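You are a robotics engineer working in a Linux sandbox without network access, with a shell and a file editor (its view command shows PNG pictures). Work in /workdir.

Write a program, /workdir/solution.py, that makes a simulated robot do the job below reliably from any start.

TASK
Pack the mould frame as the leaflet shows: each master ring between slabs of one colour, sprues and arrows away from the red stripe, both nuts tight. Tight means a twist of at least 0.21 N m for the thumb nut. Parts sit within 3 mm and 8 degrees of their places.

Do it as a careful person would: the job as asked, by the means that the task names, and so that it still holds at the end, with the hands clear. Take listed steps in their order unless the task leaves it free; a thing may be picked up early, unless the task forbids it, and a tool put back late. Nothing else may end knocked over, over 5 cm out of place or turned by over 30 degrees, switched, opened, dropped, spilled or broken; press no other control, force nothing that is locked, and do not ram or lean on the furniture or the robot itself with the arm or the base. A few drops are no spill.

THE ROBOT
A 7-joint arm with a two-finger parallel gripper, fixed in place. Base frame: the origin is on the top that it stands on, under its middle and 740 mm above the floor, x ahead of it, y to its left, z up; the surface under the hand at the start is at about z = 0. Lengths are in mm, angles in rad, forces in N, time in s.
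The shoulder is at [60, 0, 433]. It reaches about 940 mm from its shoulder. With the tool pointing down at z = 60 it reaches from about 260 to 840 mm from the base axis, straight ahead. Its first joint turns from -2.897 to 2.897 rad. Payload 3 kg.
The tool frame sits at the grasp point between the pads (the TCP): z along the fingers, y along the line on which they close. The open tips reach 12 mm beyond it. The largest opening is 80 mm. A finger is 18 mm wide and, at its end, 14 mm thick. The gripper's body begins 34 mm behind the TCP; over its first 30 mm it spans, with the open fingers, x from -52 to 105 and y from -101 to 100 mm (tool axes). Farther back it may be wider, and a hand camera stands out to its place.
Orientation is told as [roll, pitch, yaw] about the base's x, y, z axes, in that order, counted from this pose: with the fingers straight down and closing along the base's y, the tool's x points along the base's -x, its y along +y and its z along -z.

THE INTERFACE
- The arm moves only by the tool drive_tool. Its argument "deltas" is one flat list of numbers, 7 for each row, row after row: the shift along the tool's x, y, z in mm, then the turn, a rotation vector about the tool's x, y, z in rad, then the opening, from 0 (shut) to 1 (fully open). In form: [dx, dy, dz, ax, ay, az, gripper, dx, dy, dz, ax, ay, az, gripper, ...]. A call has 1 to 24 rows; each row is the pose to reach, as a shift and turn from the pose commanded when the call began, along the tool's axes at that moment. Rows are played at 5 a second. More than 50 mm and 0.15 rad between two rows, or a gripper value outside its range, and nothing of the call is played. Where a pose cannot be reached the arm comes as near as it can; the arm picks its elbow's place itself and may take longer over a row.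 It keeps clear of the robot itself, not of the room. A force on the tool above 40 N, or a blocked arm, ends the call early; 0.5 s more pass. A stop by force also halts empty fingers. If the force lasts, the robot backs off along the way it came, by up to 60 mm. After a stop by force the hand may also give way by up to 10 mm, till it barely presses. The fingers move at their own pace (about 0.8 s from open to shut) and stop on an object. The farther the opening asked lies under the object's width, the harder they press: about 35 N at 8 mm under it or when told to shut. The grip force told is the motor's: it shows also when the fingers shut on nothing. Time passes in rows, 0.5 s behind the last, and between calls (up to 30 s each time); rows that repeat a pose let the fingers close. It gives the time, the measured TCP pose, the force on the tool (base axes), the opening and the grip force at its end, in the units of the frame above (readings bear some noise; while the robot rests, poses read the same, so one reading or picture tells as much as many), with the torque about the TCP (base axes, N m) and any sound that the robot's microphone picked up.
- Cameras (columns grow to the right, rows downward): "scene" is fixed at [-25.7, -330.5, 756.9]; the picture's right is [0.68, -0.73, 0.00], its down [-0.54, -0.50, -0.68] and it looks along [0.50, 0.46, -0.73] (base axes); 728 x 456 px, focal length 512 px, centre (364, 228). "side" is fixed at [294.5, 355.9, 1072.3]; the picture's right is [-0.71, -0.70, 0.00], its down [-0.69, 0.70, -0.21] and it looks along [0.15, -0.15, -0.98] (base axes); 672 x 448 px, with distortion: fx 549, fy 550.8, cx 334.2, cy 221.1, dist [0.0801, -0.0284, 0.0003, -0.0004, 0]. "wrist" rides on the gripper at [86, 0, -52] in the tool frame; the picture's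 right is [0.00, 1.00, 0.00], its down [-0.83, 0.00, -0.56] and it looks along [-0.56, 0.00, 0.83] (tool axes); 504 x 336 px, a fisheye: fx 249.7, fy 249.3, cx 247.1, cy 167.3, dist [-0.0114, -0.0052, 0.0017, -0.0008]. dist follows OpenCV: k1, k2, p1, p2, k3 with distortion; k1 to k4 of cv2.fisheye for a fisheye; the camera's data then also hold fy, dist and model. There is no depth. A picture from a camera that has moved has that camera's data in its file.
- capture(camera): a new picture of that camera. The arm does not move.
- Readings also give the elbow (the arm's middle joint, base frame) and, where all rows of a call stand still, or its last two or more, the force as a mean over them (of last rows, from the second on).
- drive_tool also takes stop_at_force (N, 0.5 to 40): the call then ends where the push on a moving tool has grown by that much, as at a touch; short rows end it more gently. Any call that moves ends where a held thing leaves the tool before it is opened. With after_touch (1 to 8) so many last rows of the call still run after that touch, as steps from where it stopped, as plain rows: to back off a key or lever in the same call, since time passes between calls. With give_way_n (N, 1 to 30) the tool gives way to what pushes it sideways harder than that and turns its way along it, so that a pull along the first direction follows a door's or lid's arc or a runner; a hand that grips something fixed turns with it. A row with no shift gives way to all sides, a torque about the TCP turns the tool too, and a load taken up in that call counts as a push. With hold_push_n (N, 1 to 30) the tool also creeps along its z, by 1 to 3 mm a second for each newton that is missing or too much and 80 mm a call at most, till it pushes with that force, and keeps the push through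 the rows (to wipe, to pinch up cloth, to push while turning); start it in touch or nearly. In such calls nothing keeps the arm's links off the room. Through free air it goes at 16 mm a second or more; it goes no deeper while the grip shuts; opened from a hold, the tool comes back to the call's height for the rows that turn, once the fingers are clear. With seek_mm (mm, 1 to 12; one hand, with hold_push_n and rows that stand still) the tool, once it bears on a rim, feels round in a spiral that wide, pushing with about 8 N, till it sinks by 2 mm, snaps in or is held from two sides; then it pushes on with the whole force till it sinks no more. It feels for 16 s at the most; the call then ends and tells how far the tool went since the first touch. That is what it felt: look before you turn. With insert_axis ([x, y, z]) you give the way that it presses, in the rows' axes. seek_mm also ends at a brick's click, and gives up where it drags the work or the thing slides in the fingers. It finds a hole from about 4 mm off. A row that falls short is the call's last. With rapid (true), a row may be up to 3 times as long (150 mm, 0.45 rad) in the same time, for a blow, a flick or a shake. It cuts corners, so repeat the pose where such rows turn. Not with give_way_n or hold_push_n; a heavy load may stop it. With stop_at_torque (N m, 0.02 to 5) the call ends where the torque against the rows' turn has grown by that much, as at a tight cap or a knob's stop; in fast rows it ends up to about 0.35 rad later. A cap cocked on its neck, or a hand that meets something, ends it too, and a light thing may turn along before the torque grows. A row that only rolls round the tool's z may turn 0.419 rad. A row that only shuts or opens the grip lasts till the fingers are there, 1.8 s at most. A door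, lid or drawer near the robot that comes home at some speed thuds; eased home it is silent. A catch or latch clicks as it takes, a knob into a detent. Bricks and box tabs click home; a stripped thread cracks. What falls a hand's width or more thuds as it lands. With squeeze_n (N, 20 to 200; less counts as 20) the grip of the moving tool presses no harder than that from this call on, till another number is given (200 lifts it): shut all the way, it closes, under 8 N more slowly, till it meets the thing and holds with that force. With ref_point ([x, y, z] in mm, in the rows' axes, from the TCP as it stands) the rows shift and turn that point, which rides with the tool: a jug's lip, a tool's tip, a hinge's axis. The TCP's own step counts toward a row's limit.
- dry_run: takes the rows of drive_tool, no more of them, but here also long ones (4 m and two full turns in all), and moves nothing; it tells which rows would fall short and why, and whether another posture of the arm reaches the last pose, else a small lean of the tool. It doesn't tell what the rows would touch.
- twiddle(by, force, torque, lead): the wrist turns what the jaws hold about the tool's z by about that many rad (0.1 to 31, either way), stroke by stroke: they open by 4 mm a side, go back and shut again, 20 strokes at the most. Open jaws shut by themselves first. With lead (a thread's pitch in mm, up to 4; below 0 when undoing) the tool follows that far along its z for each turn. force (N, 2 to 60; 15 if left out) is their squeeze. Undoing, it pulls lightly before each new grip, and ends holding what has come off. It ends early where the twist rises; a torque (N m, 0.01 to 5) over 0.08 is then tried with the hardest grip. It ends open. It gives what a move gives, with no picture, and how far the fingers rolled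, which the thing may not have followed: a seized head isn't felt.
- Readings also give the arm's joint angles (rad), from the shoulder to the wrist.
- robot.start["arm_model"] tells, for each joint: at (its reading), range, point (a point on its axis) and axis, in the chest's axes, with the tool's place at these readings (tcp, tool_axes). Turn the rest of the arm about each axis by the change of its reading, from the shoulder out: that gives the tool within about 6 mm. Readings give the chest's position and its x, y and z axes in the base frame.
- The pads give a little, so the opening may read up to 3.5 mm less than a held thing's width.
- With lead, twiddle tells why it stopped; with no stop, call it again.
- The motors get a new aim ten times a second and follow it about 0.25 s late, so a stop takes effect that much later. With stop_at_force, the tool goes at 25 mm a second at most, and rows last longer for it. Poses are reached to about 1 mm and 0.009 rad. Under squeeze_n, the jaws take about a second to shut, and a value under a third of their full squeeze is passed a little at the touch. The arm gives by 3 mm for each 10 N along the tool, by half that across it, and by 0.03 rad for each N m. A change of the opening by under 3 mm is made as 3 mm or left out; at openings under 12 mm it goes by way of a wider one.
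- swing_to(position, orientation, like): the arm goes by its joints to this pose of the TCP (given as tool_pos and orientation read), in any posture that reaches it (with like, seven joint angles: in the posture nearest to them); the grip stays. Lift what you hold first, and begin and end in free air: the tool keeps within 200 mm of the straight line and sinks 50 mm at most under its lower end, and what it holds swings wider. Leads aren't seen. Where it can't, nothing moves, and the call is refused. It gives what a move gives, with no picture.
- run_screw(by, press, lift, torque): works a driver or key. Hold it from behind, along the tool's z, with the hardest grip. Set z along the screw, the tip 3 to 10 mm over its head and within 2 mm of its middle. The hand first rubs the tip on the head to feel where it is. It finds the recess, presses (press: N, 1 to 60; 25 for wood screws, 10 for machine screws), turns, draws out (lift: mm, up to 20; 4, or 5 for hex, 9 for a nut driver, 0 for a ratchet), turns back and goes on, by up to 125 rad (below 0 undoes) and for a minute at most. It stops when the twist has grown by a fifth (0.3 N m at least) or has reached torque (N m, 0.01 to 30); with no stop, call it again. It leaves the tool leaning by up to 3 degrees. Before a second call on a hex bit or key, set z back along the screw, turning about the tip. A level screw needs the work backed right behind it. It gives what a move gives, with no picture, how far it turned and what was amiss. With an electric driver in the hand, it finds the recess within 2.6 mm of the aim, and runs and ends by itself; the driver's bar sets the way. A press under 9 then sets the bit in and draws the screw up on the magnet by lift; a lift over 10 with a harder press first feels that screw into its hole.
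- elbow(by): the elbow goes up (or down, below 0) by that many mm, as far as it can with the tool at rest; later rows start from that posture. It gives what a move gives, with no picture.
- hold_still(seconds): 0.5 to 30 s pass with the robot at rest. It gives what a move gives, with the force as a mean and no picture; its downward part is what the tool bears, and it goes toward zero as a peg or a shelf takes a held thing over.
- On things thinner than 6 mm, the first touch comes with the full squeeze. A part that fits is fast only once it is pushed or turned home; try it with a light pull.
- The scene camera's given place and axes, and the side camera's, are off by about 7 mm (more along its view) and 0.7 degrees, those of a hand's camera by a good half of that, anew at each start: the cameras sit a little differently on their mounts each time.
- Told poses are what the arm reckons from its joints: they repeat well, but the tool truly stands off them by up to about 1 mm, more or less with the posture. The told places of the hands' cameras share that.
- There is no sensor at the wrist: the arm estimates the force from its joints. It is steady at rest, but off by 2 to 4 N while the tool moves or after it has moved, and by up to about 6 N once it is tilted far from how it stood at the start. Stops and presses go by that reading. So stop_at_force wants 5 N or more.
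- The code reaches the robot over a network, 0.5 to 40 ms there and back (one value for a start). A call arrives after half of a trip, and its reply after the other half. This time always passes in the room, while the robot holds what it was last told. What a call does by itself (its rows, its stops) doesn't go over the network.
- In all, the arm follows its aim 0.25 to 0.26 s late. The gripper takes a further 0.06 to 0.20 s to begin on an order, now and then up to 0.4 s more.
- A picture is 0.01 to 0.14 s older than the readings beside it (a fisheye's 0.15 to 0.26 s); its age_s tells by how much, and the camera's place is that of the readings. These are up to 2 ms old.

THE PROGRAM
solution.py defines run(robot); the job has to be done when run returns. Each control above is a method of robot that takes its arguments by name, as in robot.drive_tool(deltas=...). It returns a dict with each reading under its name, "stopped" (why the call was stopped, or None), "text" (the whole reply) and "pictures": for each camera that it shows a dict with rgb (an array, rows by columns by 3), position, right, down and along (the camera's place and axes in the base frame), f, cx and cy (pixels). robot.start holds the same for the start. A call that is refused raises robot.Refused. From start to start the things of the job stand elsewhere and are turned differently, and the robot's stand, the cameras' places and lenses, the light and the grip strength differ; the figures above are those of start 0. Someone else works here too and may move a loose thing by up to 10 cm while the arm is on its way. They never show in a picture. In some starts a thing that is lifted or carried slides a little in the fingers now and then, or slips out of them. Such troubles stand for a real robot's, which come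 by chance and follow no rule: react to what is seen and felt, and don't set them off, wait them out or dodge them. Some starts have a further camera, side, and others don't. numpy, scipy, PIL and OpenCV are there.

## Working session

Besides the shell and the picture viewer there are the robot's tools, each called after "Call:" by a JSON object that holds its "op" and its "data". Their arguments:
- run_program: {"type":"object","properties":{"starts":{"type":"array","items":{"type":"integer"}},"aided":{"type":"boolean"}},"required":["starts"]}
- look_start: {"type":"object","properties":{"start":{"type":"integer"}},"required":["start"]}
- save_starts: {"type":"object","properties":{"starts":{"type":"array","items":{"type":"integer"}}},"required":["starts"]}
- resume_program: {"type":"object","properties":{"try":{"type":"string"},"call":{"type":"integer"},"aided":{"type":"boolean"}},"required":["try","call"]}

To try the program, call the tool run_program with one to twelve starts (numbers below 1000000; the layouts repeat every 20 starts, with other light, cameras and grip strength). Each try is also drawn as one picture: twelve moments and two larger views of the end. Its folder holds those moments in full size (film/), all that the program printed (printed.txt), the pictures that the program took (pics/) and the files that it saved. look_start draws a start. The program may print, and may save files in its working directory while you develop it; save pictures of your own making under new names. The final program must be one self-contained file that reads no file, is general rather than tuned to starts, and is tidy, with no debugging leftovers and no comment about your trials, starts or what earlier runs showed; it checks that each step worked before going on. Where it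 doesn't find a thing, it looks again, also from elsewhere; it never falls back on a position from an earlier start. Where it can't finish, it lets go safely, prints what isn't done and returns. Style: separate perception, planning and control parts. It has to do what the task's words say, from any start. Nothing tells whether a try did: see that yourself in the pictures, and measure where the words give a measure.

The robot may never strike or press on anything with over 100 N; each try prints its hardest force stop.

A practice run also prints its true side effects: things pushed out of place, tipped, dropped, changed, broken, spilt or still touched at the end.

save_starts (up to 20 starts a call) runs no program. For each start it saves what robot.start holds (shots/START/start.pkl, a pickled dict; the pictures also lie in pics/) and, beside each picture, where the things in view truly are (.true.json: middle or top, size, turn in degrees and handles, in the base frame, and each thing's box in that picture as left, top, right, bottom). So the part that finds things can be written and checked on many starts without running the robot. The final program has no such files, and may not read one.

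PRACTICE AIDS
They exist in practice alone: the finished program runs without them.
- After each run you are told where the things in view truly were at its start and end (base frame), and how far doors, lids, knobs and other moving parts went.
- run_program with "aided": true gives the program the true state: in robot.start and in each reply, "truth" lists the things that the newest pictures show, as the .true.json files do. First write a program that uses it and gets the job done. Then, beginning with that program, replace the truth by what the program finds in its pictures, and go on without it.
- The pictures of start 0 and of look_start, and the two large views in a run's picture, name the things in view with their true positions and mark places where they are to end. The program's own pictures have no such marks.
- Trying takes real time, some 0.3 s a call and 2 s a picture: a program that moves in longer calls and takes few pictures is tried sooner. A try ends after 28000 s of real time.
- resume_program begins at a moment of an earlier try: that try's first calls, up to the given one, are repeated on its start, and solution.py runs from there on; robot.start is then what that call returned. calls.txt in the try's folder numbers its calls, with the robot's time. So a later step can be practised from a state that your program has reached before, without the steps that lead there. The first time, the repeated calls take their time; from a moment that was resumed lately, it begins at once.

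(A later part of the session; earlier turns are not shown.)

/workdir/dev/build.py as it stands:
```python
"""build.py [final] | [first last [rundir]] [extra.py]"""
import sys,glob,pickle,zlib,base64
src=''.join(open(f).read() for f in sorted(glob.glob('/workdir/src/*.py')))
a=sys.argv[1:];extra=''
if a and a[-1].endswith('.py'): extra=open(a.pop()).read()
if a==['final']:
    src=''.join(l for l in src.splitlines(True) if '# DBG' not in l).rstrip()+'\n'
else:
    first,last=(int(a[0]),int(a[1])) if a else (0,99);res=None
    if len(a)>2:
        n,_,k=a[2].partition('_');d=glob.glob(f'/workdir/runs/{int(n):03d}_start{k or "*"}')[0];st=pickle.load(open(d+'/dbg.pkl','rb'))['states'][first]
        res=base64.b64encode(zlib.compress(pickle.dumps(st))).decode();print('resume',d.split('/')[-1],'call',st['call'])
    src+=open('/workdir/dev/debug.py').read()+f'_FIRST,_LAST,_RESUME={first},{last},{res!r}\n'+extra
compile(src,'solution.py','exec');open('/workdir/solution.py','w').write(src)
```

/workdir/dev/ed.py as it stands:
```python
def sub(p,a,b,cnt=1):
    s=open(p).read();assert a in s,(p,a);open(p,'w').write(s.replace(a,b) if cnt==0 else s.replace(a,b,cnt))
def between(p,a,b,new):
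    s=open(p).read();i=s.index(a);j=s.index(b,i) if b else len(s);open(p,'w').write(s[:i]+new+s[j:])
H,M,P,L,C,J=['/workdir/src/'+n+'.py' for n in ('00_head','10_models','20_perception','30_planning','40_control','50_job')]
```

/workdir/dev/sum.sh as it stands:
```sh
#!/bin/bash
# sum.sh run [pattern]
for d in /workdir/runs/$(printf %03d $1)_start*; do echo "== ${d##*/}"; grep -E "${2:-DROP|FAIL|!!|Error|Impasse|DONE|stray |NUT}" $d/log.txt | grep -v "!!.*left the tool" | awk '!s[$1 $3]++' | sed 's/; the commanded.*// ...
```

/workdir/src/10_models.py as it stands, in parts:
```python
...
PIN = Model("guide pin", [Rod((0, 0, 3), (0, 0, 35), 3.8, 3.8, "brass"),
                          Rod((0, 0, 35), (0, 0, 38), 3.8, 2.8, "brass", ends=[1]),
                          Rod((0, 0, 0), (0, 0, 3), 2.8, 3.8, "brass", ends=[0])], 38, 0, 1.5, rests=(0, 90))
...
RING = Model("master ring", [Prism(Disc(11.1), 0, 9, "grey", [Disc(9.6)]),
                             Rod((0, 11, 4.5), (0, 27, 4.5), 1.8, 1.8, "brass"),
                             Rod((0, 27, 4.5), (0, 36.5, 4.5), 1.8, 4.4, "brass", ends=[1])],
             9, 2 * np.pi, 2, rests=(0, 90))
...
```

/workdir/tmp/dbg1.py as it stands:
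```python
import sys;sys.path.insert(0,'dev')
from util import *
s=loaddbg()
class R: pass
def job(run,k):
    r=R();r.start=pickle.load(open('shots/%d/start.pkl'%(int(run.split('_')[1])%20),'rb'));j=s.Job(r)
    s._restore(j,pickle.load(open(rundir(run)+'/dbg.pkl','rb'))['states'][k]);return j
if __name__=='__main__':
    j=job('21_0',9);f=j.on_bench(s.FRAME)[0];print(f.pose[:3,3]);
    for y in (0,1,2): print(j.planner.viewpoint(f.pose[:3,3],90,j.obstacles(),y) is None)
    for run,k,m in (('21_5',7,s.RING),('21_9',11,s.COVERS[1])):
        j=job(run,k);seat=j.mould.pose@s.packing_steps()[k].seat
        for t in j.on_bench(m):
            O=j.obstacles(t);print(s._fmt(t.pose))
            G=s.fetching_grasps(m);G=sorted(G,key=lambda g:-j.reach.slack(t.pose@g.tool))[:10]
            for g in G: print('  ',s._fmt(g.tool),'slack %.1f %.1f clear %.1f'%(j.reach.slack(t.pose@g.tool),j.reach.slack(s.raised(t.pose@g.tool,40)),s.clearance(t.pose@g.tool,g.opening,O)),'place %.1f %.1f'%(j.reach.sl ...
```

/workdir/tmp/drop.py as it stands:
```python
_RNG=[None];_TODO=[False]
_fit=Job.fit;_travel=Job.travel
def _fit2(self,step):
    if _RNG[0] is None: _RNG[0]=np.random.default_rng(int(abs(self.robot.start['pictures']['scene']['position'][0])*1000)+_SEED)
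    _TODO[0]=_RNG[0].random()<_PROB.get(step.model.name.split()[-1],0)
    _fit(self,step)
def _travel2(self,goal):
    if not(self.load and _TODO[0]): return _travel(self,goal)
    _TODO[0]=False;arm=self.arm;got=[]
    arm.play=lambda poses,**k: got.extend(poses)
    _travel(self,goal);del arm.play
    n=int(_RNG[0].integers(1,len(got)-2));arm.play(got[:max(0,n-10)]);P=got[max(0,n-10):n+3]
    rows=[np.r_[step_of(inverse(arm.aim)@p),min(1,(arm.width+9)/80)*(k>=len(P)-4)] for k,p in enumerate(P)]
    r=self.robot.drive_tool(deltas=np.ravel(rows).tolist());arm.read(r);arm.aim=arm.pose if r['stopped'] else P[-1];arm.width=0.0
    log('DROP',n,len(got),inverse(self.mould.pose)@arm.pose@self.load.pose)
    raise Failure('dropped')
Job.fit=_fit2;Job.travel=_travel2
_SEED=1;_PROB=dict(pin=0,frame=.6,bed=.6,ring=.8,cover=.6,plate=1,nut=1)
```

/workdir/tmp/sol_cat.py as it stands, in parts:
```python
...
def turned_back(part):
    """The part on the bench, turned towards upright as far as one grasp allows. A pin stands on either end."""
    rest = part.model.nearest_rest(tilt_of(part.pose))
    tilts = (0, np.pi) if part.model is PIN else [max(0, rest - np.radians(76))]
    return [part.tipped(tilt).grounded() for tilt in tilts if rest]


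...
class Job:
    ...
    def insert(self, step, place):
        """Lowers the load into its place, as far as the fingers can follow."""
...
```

```bash
cd /workdir && cat > tmp/e6.py <<'E'
import sys;sys.path.insert(0,'dev')
from ed import *
sub(L,'''    """The part on the bench, turned towards upright as far as one grasp allows. A pin stands on either end."""''','''    """The part on the bench, turned towards upright as far as one grasp allows.

    A pin stands on either end, and a ring sinks flat from half way.
    """''')
sub(L,'''(0, np.pi) if part.model is PIN else [max(0, rest - np.radians(76))]''','''{PIN: (0, np.pi), RING: [np.pi / 4]}.get(part.model, [max(0, rest - np.radians(76))])''')
E
python3 tmp/e6.py; python3 tmp/dbg2.py 28_0:6:125; cp -r src tmp/src_v4; python3 dev/build.py tmp/drop.py
```

```text
28_0:6:125 [495.9 254.9 11.6|yaw -52.4 tilt 90.0] fit False 3s (47.6, '[508.2 259.3 18.1|yaw 127.6 tilt 177.0]', '[477.6 273.2 7.7|yaw -60.6 tilt 45.0]', '[486.4 282.2 15.1|yaw 127.6 tilt 132.0]', np.float64(0.4))
```

Call:
{"op": "run_program", "data": {"starts": [0,7,8,13], "aided": true}}

```text
start 0: the program ran to its end; ended at 2127 s after 1339 calls; force stops 0; side effects: mf frame0 is still touched; picture: runs/030_start0/film.png
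truly, at the start (base frame, mm): guide pin middle [744.0, 278.0, 23.0], turned 43.0 degrees; guide pin middle [700.0, 237.0, 23.0], turned 43.0 degrees; window frame middle [235.0, 15.0, 6.0], turned -135.0 degrees; window frame middle [333.0, -85.0, 6.0], turned -129.0 degrees; pink rubber bed middle [508.0, 389.0, 6.0], turned -99.0 degrees; pink rubber cover middle [682.0, 325.0, 6.0], turned -137.0 degrees; master ring middle [441.0, 310.0, 5.0], turned 104.0 degrees; orange rubber bed middle [631.0, 390.0, 6.0], turned -138.0 degrees; orange rubber cover middle [749.0, 405.0, 6.0], turned -162.0 degrees; master ring middle [414.0, 234.0, 5.0], turned 135.0 degrees; blue rubber bed middle [539.0, 505.0, 6.0], turned -168.0 degrees; blue rubber cover middle [623.0, 258.0, 6.0], turned -133.0 degrees; master ring middle [364.0, 172.0, 5.0], turned 105.0 degrees; press plate middle [592.0, 69.0, 14.0], turned -133.0 degrees; thumb nut middle [482.0, -88.0, 8.0], turned 61.0 degrees; thumb nut middle [409.0, -151.0, 8.0], turned 82.0 degrees
truly, at the end (base frame, mm): guide pin middle [450.0, 65.0, 24.0], turned 30.0 degrees; guide pin middle [544.0, 242.0, 24.0], turned 56.0 degrees; window frame middle [497.0, 155.0, 65.0], turned -135.0 degrees; window frame middle [372.0, -27.0, 14.0], turned -129.0 degrees; pink rubber bed middle [508.0, 389.0, 6.0], turned -99.0 degrees; pink rubber cover middle [682.0, 325.0, 6.0], turned -137.0 degrees; master ring middle [441.0, 310.0, 5.0], turned 104.0 degrees; orange rubber bed middle [631.0, 390.0, 6.0], turned -138.0 degrees; orange rubber cover middle [749.0, 405.0, 6.0], turned -162.0 degrees; master ring middle [414.0, 234.0, 5.0], turned 135.0 degrees; blue rubber bed middle [539.0, 505.0, 6.0], turned -168.0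 degrees; blue rubber cover middle [623.0, 258.0, 6.0], turned -133.0 degrees; master ring middle [364.0, 172.0, 5.0], turned 105.0 degrees; press plate middle [592.0, 69.0, 14.0], turned -133.0 degrees; thumb nut middle [482.0, -88.0, 8.0], turned 61.0 degrees; thumb nut middle [409.0, -151.0, 8.0], turned 82.0 degrees
window frame: dropped
window frame: the window frame does not go in
window frame: the window frame does not go in
window frame: the window frame does not go in
window frame: the window frame does not go in
window frame: the window frame does not go in
window frame: the window frame does not go in
window frame: the window frame does not go in
window frame: the window frame does not go in
window frame: the window frame does not go in

start 7: the program ran to its end; ended at 1836 s after 1212 calls; force stops 0; side effects: none; picture: runs/030_start7/film.png
truly, at the start (base frame, mm): window frame middle [278.0, -33.0, 6.0], turned 176.0 degrees; window frame middle [174.0, -247.0, 6.0], turned 164.0 degrees; pink rubber bed middle [612.0, -85.0, 6.0], turned -177.0 degrees; pink rubber cover middle [720.0, -263.0, 6.0], turned 177.0 degrees; master ring middle [531.0, -97.0, 5.0], turned 94.0 degrees; orange rubber bed middle [710.0, -165.0, 6.0], turned -163.0 degrees; orange rubber cover middle [825.0, -272.0, 6.0], turned 161.0 degrees; master ring middle [459.0, -122.0, 5.0], turned 60.0 degrees; blue rubber bed middle [808.0, -53.0, 6.0], turned 142.0 degrees; blue rubber cover middle [646.0, -258.0, 6.0], turned 178.0 degrees; master ring middle [376.0, -140.0, 5.0], turned 84.0 degrees; press plate middle [480.0, -374.0, 14.0], turned 176.0 degrees; thumb nut middle [299.0, -390.0, 8.0], turned -2.0 degrees; thumb nut middle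 [177.0, -387.0, 8.0], turned -14.0 degrees; wax stem middle [-100.0, -319.0, 60.0], turned -180.0 degrees; plain band pattern middle [13.0, -207.0, 25.0], turned -173.0 degrees
truly, at the end (base frame, mm): guide pin middle [364.0, -273.0, 24.0], turned -40.0 degrees; window frame middle [460.0, -244.0, 32.0], turned -180.0 degrees; window frame middle [460.0, -244.0, 20.0], turned -180.0 degrees; pink rubber bed middle [518.0, -244.0, 20.0], turned 180.0 degrees; pink rubber cover middle [519.0, -244.0, 32.0], turned -180.0 degrees; master ring middle [460.0, -248.0, 26.0], turned -180.0 degrees; orange rubber bed middle [460.0, -244.0, 20.0], turned -180.0 degrees; orange rubber cover middle [460.0, -244.0, 32.0], turned -180.0 degrees; master ring middle [402.0, -249.0, 26.0], turned 0.0 degrees; blue rubber bed middle [402.0, -244.0, 20.0], turned -180.0 degrees; blue rubber cover middle [402.0, -244.0, 32.0], turned 180.0 degrees; master ring middle [519.0, -249.0, 26.0], turned 180.0 degrees; press plate middle [460.0, -243.0, 52.0], turned 180.0 degrees; thumb nut middle [364.0, -244.0, 52.0], turned -57.0 degrees; thumb nut middle [556.0, -244.0, 52.0], turned -147.0 degrees; frame base plate middle [460.0, -244.0, 29.0], turned 180.0 degrees
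pink bed: dropped
orange bed: dropped
master ring: dropped
master ring: dropped
master ring: dropped
pink cover: dropped
orange cover: dropped
press plate: dropped
thumb nut: dropped
thumb nut: stopped in row 7: the force on the tool changed by as much as was asked; the commanded pose now lies on the row's line, as far along as the tool got
thumb nut: dropped
thumb nut: stopped in row 6: the force on the tool changed by as much as was asked; the commanded pose now lies on the row's line, as far along as the tool got
thumb nut: a pose is out of reach

start 8: the program ran to its end; ended at 311 s after 201 calls; force stops 4, the hardest at 40 N; side effects: mf base is still touched; picture: runs/030_start8/film.png
truly, at the start (base frame, mm): guide pin middle [358.0, 749.0, 23.0], turned 88.0 degrees; guide pin middle [355.0, 689.0, 23.0], turned 88.0 degrees; window frame middle [54.0, 315.0, 6.0], turned -90.0 degrees; window frame middle [275.0, 192.0, 6.0], turned -80.0 degrees; pink rubber bed middle [91.0, 626.0, 6.0], turned -60.0 degrees; pink rubber cover middle [279.0, 706.0, 6.0], turned -96.0 degrees; master ring middle [75.0, 506.0, 5.0], turned 146.0 degrees; orange rubber bed middle [121.0, 714.0, 6.0], turned -93.0 degrees; orange rubber cover middle [274.0, 787.0, 6.0], turned -124.0 degrees; master ring middle [155.0, 468.0, 5.0], turned -171.0 degrees; blue rubber bed middle [120.0, 813.0, 6.0], turned -105.0 degrees; blue rubber cover middle [265.0, 628.0, 6.0], turned -87.0 degrees; master ring middle [128.0, 364.0, 5.0], turned -176.0 degrees; press plate middle [364.0, 442.0, 14.0], turned -87.0 degrees; thumb nut middle [371.0, 294.0, 8.0], turned 89.0 degrees; thumb nut middle [388.0, 240.0, 8.0], turned 77.0 degrees
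truly, at the end (base frame, mm): guide pin middle [271.0, 364.0, 24.0], turned 19.0 degrees; guide pin middle [214.0, 556.0, 24.0], turned 100.0 degrees; window frame middle [54.0, 315.0, 6.0], turned -90.0 degrees; window frame middle [251.0, 405.0, 20.0], turned -86.0 degrees; pink rubber bed middle [91.0, 626.0, 6.0], turned -60.0 degrees; pink rubber cover middle [279.0, 706.0, 6.0], turned -96.0 degrees; master ring middle [75.0, 506.0, 5.0], turned 146.0 degrees; orange rubber bed middle [121.0, 714.0, 6.0], turned -93.0 degrees; orange rubber cover middle [274.0, 787.0, 6.0], turned -124.0 degrees; master ring middle [155.0, 468.0, 5.0], turned -171.0 degrees; blue rubber bed middle [120.0, 813.0, 6.0], turned -105.0 degrees; blue rubber cover middle [265.0, 628.0, 6.0], turned -87.0 degrees; master ring middle [128.0, 364.0, 5.0], turned -176.0 degrees; press plate middle [364.0, 442.0, 14.0], turned -87.0 degrees; thumb nut middle [371.0, 294.0, 8.0], turned 89.0 degrees; thumb nut middle [388.0, 240.0, 8.0], turned 77.0 degrees
window frame: dropped
window frame: stopped in row 6: the force on the tool passed its limit at 40 N (the readings are from after the stop); the commanded pose is now the measured one
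window frame: stopped in row 6: the force on the tool passed its limit at 40 N (the readings are from after the stop); the commanded pose is now the measured one
window frame: stopped in row 7: the force on the tool passed its limit at 40 N (the readings are from after the stop); the commanded pose is now the measured one
window frame: stopped in row 10: the force on the tool changed by as much as was asked; the commanded pose now lies on the row's line, as far along as the tool got
window frame: stopped in row 3: the force on the tool changed by as much as was asked; the commanded pose now lies on the row's line, as far along as the tool got
window frame: stopped in row 3: the force on the tool changed by as much as was asked; the commanded pose now lies on the row's line, as far along as the tool got
window frame: stopped in row 7: the force on the tool passed its limit at 40 N (the readings are from after the stop); the commanded pose is now the measured one
window frame: stopped in row 10: the force on the tool changed by as much as was asked; the commanded pose now lies on the row's line, as far along as the tool got
window frame: stopped in row 3: the force on the tool changed by as much as was asked; the commanded pose now lies on the row's line, as far along as the tool got

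start 13: the program ran to its end; ended at 1934 s after 1307 calls; force stops 0; side effects: none; picture: runs/030_start13/film.png
truly, at the start (base frame, mm): guide pin middle [789.0, 227.0, 23.0], turned 62.0 degrees; guide pin middle [761.0, 174.0, 23.0], turned 62.0 degrees; window frame middle [244.0, 81.0, 6.0], turned -141.0 degrees; window frame middle [351.0, -72.0, 6.0], turned -132.0 degrees; pink rubber bed middle [536.0, 334.0, 6.0], turned -131.0 degrees; pink rubber cover middle [739.0, 280.0, 6.0], turned -136.0 degrees; master ring middle [494.0, 267.0, 5.0], turned 151.0 degrees; orange rubber bed middle [670.0, 327.0, 6.0], turned -144.0 degrees; orange rubber cover middle [805.0, 364.0, 6.0], turned -115.0 degrees; master ring middle [544.0, 252.0, 5.0], turned 136.0 degrees; blue rubber bed middle [666.0, 460.0, 6.0], turned -115.0 degrees; blue rubber cover middle [640.0, 239.0, 6.0], turned -130.0 degrees; master ring middle [418.0, 169.0, 5.0], turned 144.0 degrees; press plate middle [634.0, 35.0, 14.0], turned -133.0 degrees; thumb nut middle [476.0, -97.0, 8.0], turned 63.0 degrees; thumb nut middle [441.0, -158.0, 8.0], turned 36.0 degrees
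truly, at the end (base frame, mm): guide pin middle [486.0, 29.0, 24.0], turned 30.0 degrees; guide pin middle [581.0, 206.0, 24.0], turned 70.0 degrees; window frame middle [533.0, 118.0, 32.0], turned -135.0 degrees; window frame middle [533.0, 118.0, 20.0], turned -135.0 degrees; pink rubber bed middle [575.0, 159.0, 20.0], turned -135.0 degrees; pink rubber cover middle [575.0, 159.0, 32.0], turned -135.0 degrees; master ring middle [536.0, 115.0, 26.0], turned -135.0 degrees; orange rubber bed middle [533.0, 118.0, 20.0], turned -135.0 degrees; orange rubber cover middle [533.0, 118.0, 32.0], turned -135.0 degrees; master ring middle [496.0, 74.0, 26.0], turned -135.0 degrees; blue rubber bed middle [492.0, 77.0, 20.0], turned -135.0 degrees; blue rubber cover middle [492.0, 77.0, 32.0], turned -135.0 degrees; master ring middle [579.0, 156.0, 26.0], turned -135.0 degrees; press plate middle [533.0, 118.0, 52.0], turned -135.0 degrees; thumb nut middle [465.0, 49.0, 52.0], turned -144.0 degrees; thumb nut middle [601.0, 185.0, 52.0], turned -102.0 degrees
window frame: dropped
blue bed: dropped
master ring: dropped
master ring: dropped
master ring: dropped
pink cover: stopped in row 7: the force on the tool changed by as much as was asked; the commanded pose now lies on the row's line, as far along as the tool got
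pink cover: dropped
blue cover: dropped
press plate: dropped
thumb nut: dropped
thumb nut: dropped
thumb nut: the hand cannot get at the thumb nut
```

```bash
cd /workdir; dev/sum.sh 30 "FAIL [^d]|Error|Impasse:|DONE|stray |NUT" 95 30
```

```text
== 030_start0
124 212s stray window frame [379.6 -19.7 21.5|yaw 50.6 tilt 11.2] 0.93 0.93 0.63 0.77 #25
257 425s FAIL the window frame does not go in
280 455s stray window frame [288.3 215.4 0.0|yaw 45.1 tilt 0.0] 0.89 0.96 0.73 0.93 #41
383 622s FAIL the window frame does not go in
406 653s stray window frame [287.7 216.4 0.0|yaw 45.3 tilt 0.0] 0.93 0.95 0.70 0.92 #54
530 868s FAIL the window frame does not go in
556 909s stray window frame [287.4 217.8 0.0|yaw 45.2 tilt 0.0] 0.94 0.95 0.72 0.92 #67
670 1094s FAIL the window frame does not go in
693 1120s stray window frame [287.3 219.5 0.0|yaw -134.7 tilt 0.0] 0.94 0.95 0.73 0.92 #80
800 1295s FAIL the window frame does not go in
823 1321s stray window frame [286.3 221.4 0.0|yaw -134.6 tilt 0.0] 0.95 0.96 0.73 0.93 #93
936 1504s FAIL the window frame does not go in
959 1530s stray window frame [285.4 222.4 0.0|yaw -134.7 tilt 0.0] 0.95 0.96 0.73 0.92 #106
1071 1710s FAIL the window frame does not go in
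1094 1735s stray window frame [284.7 224.1 0.0|yaw 45.4 tilt 0.0] 0.95 0.96 0.70 0.90 #119
1202 1907s FAIL the window frame does not go in
1225 1933s stray window frame [284.1 225.8 0.0|yaw -134.6 tilt 0.0] 0.96 0.96 0.73 0.92 #132
1339 2127s FAIL the window frame does not go in
<run_path>.Impasse: the window frame could not be fitted
== 030_start13
110 174s stray window frame [468.6 51.0 14.0|yaw -134.3 tilt 0.0] 0.97 0.99 0.64 0.69 #20
290 428s stray blue bed [636.9 395.6 0.0|yaw -118.8 tilt 0.0] 0.81 0.87 0.73 1.00 #47
347 510s stray master ring [555.4 164.9 26.0|yaw -143.4 tilt 0.0] 0.78 0.80 0.41 0.55 #62
393 571s stray master ring [520.5 169.8 26.0|yaw -157.7 tilt 0.0] 0.72 0.66 0.46 0.64 #77
442 640s stray master ring [510.2 159.5 26.0|yaw -158.2 tilt 0.0] 0.71 0.78 0.39 0.39 #92
532 769s FAIL stopped in row 7: the force on the tool changed by as much as was asked
544 784s stray pink cover [739.0 280.5 0.0|yaw -136.1 tilt 0.0] 0.97 0.98 0.73 0.92 #114
567 829s stray pink cover [648.5 212.3 12.0|yaw -135.6 tilt 0.0] 0.88 0.92 0.66 0.92 #124
678 987s stray blue cover [550.6 141.6 38.0|yaw -133.2 tilt 0.0] 0.90 0.95 0.60 0.90 #147
731 1065s stray press plate [605.0 59.7 7.2|yaw 46.4 tilt 9.7] 0.84 0.85 0.67 0.97 #162
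762 1116s stray press plate [625.0 39.8 0.0|yaw 46.0 tilt 0.0] 0.82 0.90 0.77 0.98 #171
820 1201s stray thumb nut [530.4 -72.0 16.0|yaw -34.1 tilt 179.9] 0.63 0.64 0.65 1.00 #186
935 1361s NUT [(-67.0, 51.0)] [(-11.0, 44.0)] [(-102.0, 44.0)] 35.00
964 1403s stray thumb nut [536.0 -67.8 16.0|yaw -130.5 tilt 179.9] 0.62 0.64 0.64 0.99 #201
995 1452s stray thumb nut [499.6 -50.1 16.0|yaw 51.9 tilt 179.9] 0.61 0.65 0.66 1.00 #210
1026 1502s stray thumb nut [463.8 -103.9 16.0|yaw -18.8 tilt 179.9] 0.63 0.63 0.63 0.99 #219
1057 1554s stray thumb nut [445.3 -86.1 16.0|yaw 145.3 tilt 179.9] 0.60 0.65 0.66 0.99 #228
1089 1608s stray thumb nut [445.6 -103.1 16.0|yaw 160.2 tilt 179.9] 0.61 0.63 0.65 0.99 #237
1120 1655s stray thumb nut [445.8 -121.4 16.0|yaw 92.8 tilt 179.9] 0.63 0.68 0.66 0.99 #246
1152 1712s stray thumb nut [428.5 -133.4 14.7|yaw 89.6 tilt 90.0] 0.67 0.69 0.52 1.00 #255
1152 1712s FAIL the hand cannot get at the thumb nut
1186 1769s stray thumb nut [428.0 -128.5 0.0|yaw 33.3 tilt 0.0] 0.80 0.85 0.63 1.00 #265
1302 1929s NUT [(-107.0, 51.0)] [(-53.0, 44.0)] [(-144.0, 44.0)] 37.00
1307 1934s DONE
== 030_start7
153 224s stray pink bed [596.2 -111.6 0.0|yaw -176.3 tilt 0.0] 0.87 0.93 0.77 0.99 #25
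208 310s stray orange bed [508.4 -227.2 26.0|yaw -176.1 tilt 0.0] 0.84 0.96 0.59 0.95 #40
302 446s stray master ring [490.2 -175.1 0.0|yaw -38.7 tilt 0.0] 0.75 0.77 0.65 0.78 #60
315 473s stray master ring [554.9 -162.9 0.0|yaw 108.6 tilt 0.0] 0.80 0.72 0.63 0.72 #67
361 540s stray master ring [470.8 -228.6 26.0|yaw 171.8 tilt 0.0] 0.71 0.70 0.40 0.62 #82
408 608s stray master ring [466.2 -159.7 0.0|yaw -88.7 tilt 0.0] 0.77 0.80 0.68 0.74 #97
512 755s stray pink cover [639.8 -254.7 12.0|yaw 177.5 tilt 0.0] 0.96 0.94 0.59 0.94 #120
569 842s stray orange cover [806.5 -268.7 0.0|yaw 161.0 tilt 0.0] 0.93 0.93 0.70 0.87 #135
679 999s stray press plate [449.61 -358.03 0.00|0 -0 -100] 0.84 0.85 0.66 0.93 #158
736 1089s stray thumb nut [464.9 -316.0 16.0|yaw -45.9 tilt 179.9] 0.55 0.63 0.58 0.96 #173
850 1250s NUT [(-116.0, 51.0)] [(-57.0, 44.0)] [(-147.0, 44.0)] 31.00
862 1276s FAIL stopped in row 7: the force on the tool changed by as much as was asked
874 1289s stray thumb nut [464.8 -316.2 16.0|yaw 157.0 tilt 179.9] 0.65 0.65 0.67 0.99 #187
898 1336s stray thumb nut [457.7 -323.1 16.0|yaw 24.1 tilt 179.9] 0.64 0.66 0.68 0.99 #197
905 1364s FAIL stopped in row 6: the force on the tool changed by as much as was asked
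917 1377s stray thumb nut [457.5 -323.5 16.0|yaw 43.3 tilt 179.9] 0.62 0.64 0.63 0.99 #206
948 1429s stray thumb nut [278.3 -360.2 16.0|yaw 121.6 tilt 179.9] 0.64 0.65 0.65 0.99 #215
979 1478s stray thumb nut [278.1 -360.4 16.0|yaw 78.2 tilt 179.9] 0.63 0.65 0.66 0.99 #224
986 1498s FAIL a pose is out of reach
998 1512s stray thumb nut [278.3 -360.3 16.0|yaw 60.4 tilt 179.9] 0.63 0.68 0.67 0.99 #233
1029 1560s stray thumb nut [272.0 -352.5 14.7|yaw 58.1 tilt 90.0] 0.70 0.67 0.54 0.98 #242
1061 1613s stray thumb nut [271.8 -371.5 14.7|yaw 60.0 tilt 90.0] 0.67 0.67 0.54 0.99 #251
1093 1669s stray thumb nut [274.8 -349.4 0.0|yaw -52.0 tilt 0.0] 0.81 0.88 0.64 1.00 #260
1207 1831s NUT [(-24.0, 51.0)] [(34.0, 44.0)] [(-57.0, 44.0)] 33.00
1212 1836s DONE
== 030_start8
108 171s stray window frame [252.9 404.2 14.0|yaw 94.4 tilt 0.0] 0.95 0.99 0.70 0.74 #20
113 192s FAIL stopped in row 6: the force on the tool passed its limit at 40 N (the readings ar
121 200s FAIL stopped in row 6: the force on the tool passed its limit at 40 N (the readings ar
129 207s FAIL stopped in row 7: the force on the tool passed its limit at 40 N (the readings ar
137 216s FAIL stopped in row 10: the force on the tool changed by as much as was asked
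147 225s FAIL stopped in row 3: the force on the tool changed by as much as was asked
159 237s stray window frame [252.7 404.1 14.0|yaw 94.3 tilt 0.0] 0.95 0.99 0.71 0.76 #37
166 261s FAIL stopped in row 3: the force on the tool changed by as much as was asked
178 272s stray window frame [252.0 404.1 14.0|yaw -85.9 tilt 0.0] 0.96 1.00 0.72 0.77 #46
183 293s FAIL stopped in row 7: the force on the tool passed its limit at 40 N (the readings ar
191 301s FAIL stopped in row 10: the force on the tool changed by as much as was asked
201 311s FAIL stopped in row 3: the force on the tool changed by as much as was asked
<run_path>.Impasse: the window frame could not be fitted
```

```bash
cd /workdir && wc -l src/*.py && cat src/00_head.py src/10_models.py
```

```text
  105 src/00_head.py
  245 src/10_models.py
  549 src/20_perception.py
  365 src/30_planning.py
  157 src/40_control.py
  411 src/50_job.py
 1832 total
"""Packs the mould frame: pins, frame, beds, rings, frame, covers, press plate, nuts.

Lengths are in mm and angles in rad. A pose is a 4 x 4 matrix in the robot's base frame.
A part's own frame lies under its middle, z up; its y is the way of its sprue or arrow.
"""
import copy
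import itertools

import cv2
import numpy as np
from scipy.spatial.transform import Rotation


# ======================================================================================
# Geometry
# ======================================================================================

def pose(x=0.0, y=0.0, z=0.0, yaw=0.0):
    c, s = np.cos(yaw), np.sin(yaw)
    return np.array([[c, -s, 0, x], [s, c, 0, y], [0, 0, 1, z], [0, 0, 0, 1]], float)


def rigid(axes, origin):
    frame = np.eye(4)
    frame[:3, :3], frame[:3, 3] = axes, origin
    return frame


def poses_of(turns, origins):
    frames = np.tile(np.eye(4), (len(origins), 1, 1))
    frames[:, :3, :3], frames[:, :3, 3] = turns.as_matrix(), origins
    return frames


def motion(step):
    """The pose of six numbers: a shift and a rotation vector."""
    return rigid(Rotation.from_rotvec(step[3:]).as_matrix(), step[:3])


def step_of(frame):
    return np.r_[frame[:3, 3], Rotation.from_matrix(frame[:3, :3]).as_rotvec()]


def turn(x=0.0, y=0.0, z=0.0):
    return motion([0, 0, 0, x, y, z])


def about(point, change):
    """A turn or other motion, made about a point."""
    return pose(*point) @ change @ pose(*-point)


def inverse(frame):
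    return rigid(frame[:3, :3].T, -frame[:3, :3].T @ frame[:3, 3])


def carry(frame, points):
    return np.asarray(points, float) @ frame[:3, :3].T + frame[:3, 3]


def carry_each(frames, points):
    """The points as each of many poses carries them."""
    return points @ frames[:, :3, :3].transpose(0, 2, 1) + frames[:, None, :3, 3]


def raised(frame, by):
    return pose(z=by) @ frame


def at_height(frame, z):
    return raised(frame, z - frame[2, 3])


def yaw_of(frame):
    return np.arctan2(-frame[0, 1], frame[1, 1])


def tilt_of(frame):
    return np.arccos(np.clip(frame[2, 2], -1, 1))


def apart(a, b):
    return np.linalg.norm(a[:2, 3] - b[:2, 3])


def wrap(angle, period=2 * np.pi):
    return (angle + period / 2) % period - period / 2


def unit(vectors):
    return vectors / (np.linalg.norm(vectors, axis=-1, keepdims=True) + 1e-12)


def grid(radius, cell, z=0.0):
    steps = np.arange(-int(radius / cell), int(radius / cell) + 1) * cell
    x, y = np.meshgrid(steps, steps)
    return np.dstack([x, y, np.full(x.shape, z)])


def box_distance(points, low, high):
    """Signed distance of points from an axis-parallel box."""
    out = np.maximum(np.subtract(low, points), np.subtract(points, high))
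    return np.linalg.norm(np.maximum(out, 0), axis=-1) + np.minimum(out.max(axis=-1), 0)


# ======================================================================================
# Shapes of the parts and of the hand
# ======================================================================================
# An edge is a row of six numbers: a point on it and its direction.

def polyline(corners, z, pitch, closed=True):
    corners = [np.array([x, y, z], float) for x, y in corners]
    rows = []
    for a, b in zip(corners, corners[1:] + corners[:closed]):
        count = max(1, int((np.linalg.norm(b - a) - 2) / pitch))
        rows += [np.r_[a + (b - a) * (k + 1) / (count + 1), unit(b - a)] for k in range(count)]
    return np.array(rows)


class Rect:
    def __init__(self, width, depth, x=0.0, y=0.0):
        self.half, self.middle = np.array([width, depth]) / 2, np.array([x, y])
        self.reach = self.half.max()

    def distance(self, points):
        return box_distance(points[..., :2], self.middle - self.half, self.middle + self.half)

    def rim(self, z, pitch):
        signs = np.array([[-1, -1], [1, -1], [1, 1], [-1, 1]])
        return polyline(self.middle + signs * self.half, z, pitch)


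class Disc:
    def __init__(self, radius, x=0.0, y=0.0):
        self.radius, self.middle = radius, np.array([x, y])
        self.reach = radius

    def distance(self, points):
        return np.linalg.norm(points[..., :2] - self.middle, axis=-1) - self.radius

    def rim(self, z, pitch):
        count = int(2 * np.pi * self.radius / min(pitch, 2.0))
        a = np.arange(count) * 2 * np.pi / count
        out = np.c_[np.cos(a), np.sin(a)]
        return np.c_[self.middle + self.radius * out, 0 * a + z, -out[:, 1], out[:, 0], 0 * a]


class Prism:
    """An upright body with holes through it."""

    def __init__(self, outline, foot, top, colour, holes=()):
        self.outline, self.foot, self.top, self.colour, self.holes = outline, foot, top, colour, holes

    def plan_distance(self, points):
        distance = self.outline.distance(points)
        for hole in self.holes:
            distance = np.maximum(distance, -hole.distance(points))
        return distance

    def contains(self, points):
        inside = (points[..., 2] > self.foot) & (points[..., 2] < self.top)
        inside[inside] = self.plan_distance(points[inside]) < -0.02
        return inside

    def rims(self, pitch):
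        tops = [shape.rim(self.top, pitch) for shape in (self.outline, *self.holes)]
        return np.vstack(tops + [self.outline.rim(self.foot, pitch)[::2]])

    def spots(self, pitch):
        """Points spread over the top face."""
        points = grid(self.outline.reach, pitch, self.top).reshape(-1, 3) + [*self.outline.middle, 0]
        return points[self.plan_distance(points) < -0.3]

    def contours(self, eye):
        if isinstance(self.outline, Rect):
            return np.zeros((0, 6))
        (x, y), radius = self.outline.middle, self.outline.radius
        return Rod((x, y, self.foot), (x, y, self.top), radius, radius, self.colour).contours(eye)


class Rod:
    """A cylinder or cone from point a to point b. `ends` says which end faces show a rim."""

    def __init__(self, a, b, radius_a, radius_b, colour, ends=()):
        self.a, self.b = np.array(a, float), np.array(b, float)
        self.radii, self.colour, self.ends = (radius_a, radius_b), colour, ends
        self.length, self.axis = np.linalg.norm(self.b - self.a), unit(self.b - self.a)

    def distance(self, points):
        along = (points - self.a) @ self.axis
        across = np.linalg.norm(points - self.a - along[..., None] * self.axis, axis=-1)
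        across -= np.interp(along, (0, self.length), self.radii)
        return np.maximum(across, np.abs(along - self.length / 2) - self.length / 2)

    def plan_distance(self, points):
        return self.distance(points * [1, 1, 0] + [0, 0, (self.a[2] + self.b[2]) / 2])

    def contains(self, points):
        return self.distance(points) < -0.1

    def rims(self, pitch):
        axes = Rotation.align_vectors([self.axis], [[0, 0, 1]])[0].as_matrix()
        rims = [Disc(self.radii[end]).rim(end * self.length, pitch) for end in self.ends]
        return np.vstack([np.c_[self.a + r[:, :3] @ axes.T, r[:, 3:] @ axes.T] for r in rims] + [np.zeros((0, 6))])

    def spots(self, pitch):
        return np.linspace(self.a, self.b, int(self.length / pitch) + 2)[1:-1]

    def contours(self, eye):
        share = np.linspace(0, 1, max(3, int(self.length / 1.5) + 1))[1:-1, None]
        side = unit(np.cross(self.axis, eye - self.a))
        rows = []
        for sign in (-1, 1):
            a, b = self.a + sign * self.radii[0] * side, self.b + sign * self.radii[1] * side
            rows.append(np.c_[a + share * (b - a), np.tile(unit(b - a), (len(share), 1))])
        return np.vstack(rows)


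class Model:
    """The shape and colours of a kind of part.

    `level` is the height of its main top face, and `period` the turn after which it looks
    the same (0 for a round part). `marks` are further edges, `paint` coloured patches, and
    `rests` the tilts about its y, in degrees, at which it can lie on the bench.
    """

    def __init__(self, name, bodies, level, period, pitch, marks=(), paint=(), rests=(0,)):
        self.name, self.bodies, self.level, self.period = name, bodies, level, period
        self.marks, self.paint, self.rests = marks, paint, np.radians(rests)
        self.rims = np.vstack([body.rims(pitch) for body in bodies] + list(marks))
        sides = [body.contours(eye)[:, :3] for body in bodies for eye in 300 * np.eye(3)[:2]]
        self.points = np.vstack([self.rims[:, :3]] + sides + [body.spots(9) for body in bodies])
        self.low, self.high = self.points.min(axis=0), self.points.max(axis=0)
        self.radius = np.linalg.norm(self.points[:, :2], axis=1).max()
        self.span = np.linalg.norm(self.high - self.low)
        cloud, inside = np.random.default_rng(0).uniform(self.low, self.high, (4000, 3)), {}
        for body in bodies:
            inside[body.colour] = inside.get(body.colour, False) | body.contains(cloud)
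        self.fill = {colour: cloud[within][:50] for colour, within in inside.items()}

    def nearest_rest(self, tilt):
        return self.rests[np.abs(self.rests - tilt).argmin()]

    def edges(self, eye):
        return np.vstack([self.rims] + [body.contours(eye) for body in self.bodies])

    def plan_distance(self, points):
        return np.min([body.plan_distance(points) for body in self.bodies], axis=0)

    def hides(self, points, eye):
        """Which points (own frame) the part hides from the eye."""
        reach = np.r_[0.6, 1.2, 2:12:1.5, 12:100:3]
        rays = points[:, None] + reach[:, None] * unit(eye - points)[:, None]
        near = np.all((rays > self.low - 5) & (rays < self.high + 5), axis=-1)
        near[near] = np.any([body.contains(rays[near]) for body in self.bodies], axis=0)
        return near.any(axis=1)


class Stack:
    """The base plate with what is packed on it, as one model. Its things have poses on the plate."""

    def __init__(self, base):
        self.things, self.radius, self.period = [base], base.model.radius, base.model.period

    def edges(self, eye):
        own = [(thing.pose, thing.model.edges(carry(inverse(thing.pose), eye))) for thing in self.things]
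        return np.vstack([np.c_[carry(place, rows[:, :3]), rows[:, 3:] @ place[:3, :3].T] for place, rows in own])

    def hides(self, points, eye):
        hidden = np.zeros(len(points), bool)
        for thing in self.things[::-1]:
            back = inverse(thing.pose)
            hidden[~hidden] = thing.model.hides(carry(back, points[~hidden]), carry(back, eye))
        return hidden


COLOURS = ("pink", "orange", "blue")          # as the leaflet has them, along the base plate's x
WINDOWS = (-58.0, 0.0, 58.0)
STUDS = ((-96.0, 0.0), (96.0, 0.0))
BUSHES = ((-96.0, -29.0), (96.0, 29.0))
BASE_TOP, LAYER, PLATE_THICK, STUD_TOP = 14.0, 12.0, 6.0, 56.0
CAVITY_Y = -8.0
PITCH = 1.25                                  # of the studs' thread


def slab_models(colour):
    body = [Prism(Rect(44.9, 60.8), 2, LAYER, colour)]
    groove = Disc(12.2, 0, CAVITY_Y).rim(LAYER, 2)
    cavity = [groove[(np.abs(groove[:, 0]) > 3) | (groove[:, 1] < CAVITY_Y)], Disc(7.25, 0, CAVITY_Y).rim(LAYER, 2)]
    cavity += [polyline([(3.0 * side, 4), (5.4 * side, 30)], LAYER, 2, closed=False) for side in (-1, 1)]
    half = [(2.85, -19.5), (2.85, 5.8), (11.1, 5.8)]
    arrow = polyline(half + [(0, 23.6)] + [(-x, y) for x, y in half[::-1]], LAYER, 1.5)
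    return (Model(f"{colour} bed", body, LAYER, 2 * np.pi, 3, cavity),
            Model(f"{colour} cover", body, LAYER, 2 * np.pi, 3, [arrow]))


def squashed(slab, across, width):
    """A slab as it looks when a grip across it, or else along it, presses it to this width."""
    body = slab.bodies[0]
    size = 2 * body.outline.half
    strain = 1 - (width + 0.15) / size[0 if across else 1]
    scale = 1 + strain * np.array([-1, 0.3] if across else [0.3, -1])
    marks = [rows * [*scale, 1, 1, 1, 1] for rows in slab.marks]
    return Model(slab.name, [Prism(Rect(*size * scale), body.foot, body.top, body.colour)], LAYER, slab.period, 3, marks)


HOLES = [Disc(4.3, x, y) for x, y in STUDS + BUSHES]
STRIPE = Rect(200, 9, 0, -49.5)
BASE = Model("base plate",
             [Prism(Rect(240, 108), 0, BASE_TOP, "grey")]
             + [Rod((x, y, 37), (x, y, STUD_TOP), 3.7, 3.7, "grey", ends=[1]) for x, y in STUDS],
             BASE_TOP, 2 * np.pi, 5,
             [polyline([(-100, -54), (-100, -45), (100, -45), (100, -54)], BASE_TOP, 3, closed=False)]
             + [Disc(radius, x, y).rim(BASE_TOP, 1.5) for x, y in BUSHES for radius in (3.55, 7.65)],
             paint=[(STRIPE, "red")])
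HOLDER = Model("pin holder", [Prism(Rect(100, 40), 0, 12, "grey")], 12, np.pi, 3)
PIN = Model("guide pin", [Rod((0, 0, 3), (0, 0, 35), 3.8, 3.8, "brass"),
                          Rod((0, 0, 35), (0, 0, 38), 3.8, 2.8, "brass", ends=[1]),
                          Rod((0, 0, 0), (0, 0, 3), 2.8, 3.8, "brass", ends=[0])], 38, 0, 1.5, rests=(0, 90))
FRAME = Model("window frame",
              [Prism(Rect(222, 86), 0, LAYER, "grey", HOLES + [Rect(46.2, 62.2, x) for x in WINDOWS])],
              LAYER, np.pi, 5)
PLATE = Model("press plate", [Prism(Rect(222, 86), 0, PLATE_THICK, "grey", HOLES),
                              Prism(Rect(59, 13), PLATE_THICK, 28, "grey")], PLATE_THICK, np.pi, 4)
RING = Model("master ring", [Prism(Disc(11.1), 0, 9, "grey", [Disc(9.6)]),
                             Rod((0, 11, 4.5), (0, 27, 4.5), 1.8, 1.8, "brass"),
                             Rod((0, 27, 4.5), (0, 36.5, 4.5), 1.8, 4.4, "brass", ends=[1])],
             9, 2 * np.pi, 2, rests=(0, 90))
NUT = Model("thumb nut", [Prism(Disc(8), 0, 6, "brass"), Prism(Disc(14.7), 6, 16, "brass", [Disc(4.6)])],
            16, 0, 2, [Disc(4.6).rim(0, 2)], rests=(0, 42, 90, 179.9))
BEDS, COVERS = zip(*[slab_models(colour) for colour in COLOURS])
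SLABS = BEDS + COVERS
LEAFLET, LEAFLET_LEAN = Rect(420, 297, 0, 148.5), turn(x=np.radians(60))   # it stands on its foot edge

TIP = 12.0                                    # how far the pads reach beyond the TCP


def finger_boxes(opening):
    """The fingers as boxes (low corner, high corner) in the tool frame."""
    gap = opening / 2
    right = [((-9, gap, -10), (9, gap + 14, TIP)), ((-10, gap + 6, -18), (10, gap + 21, -7)),
             ((-11, gap + 9, -45), (11, gap + 27, -16))]
    return right + [((low[0], -high[1], low[2]), (high[0], -low[1], high[2])) for low, high in right]


HAND_BOXES = [((-45, -101, -45), (36, 101, -34)), ((-52, -101, -260), (36, 101, -45)),
              ((36, -25, -56), (98, 25, -48)), ((36, -25, -260), (108, 25, -56))]
STAND = np.vstack([Rect(356, 362, -21, 44).rim(z, 8)[:, :3] for z in (78, 100)])   # the plate under the arm
```

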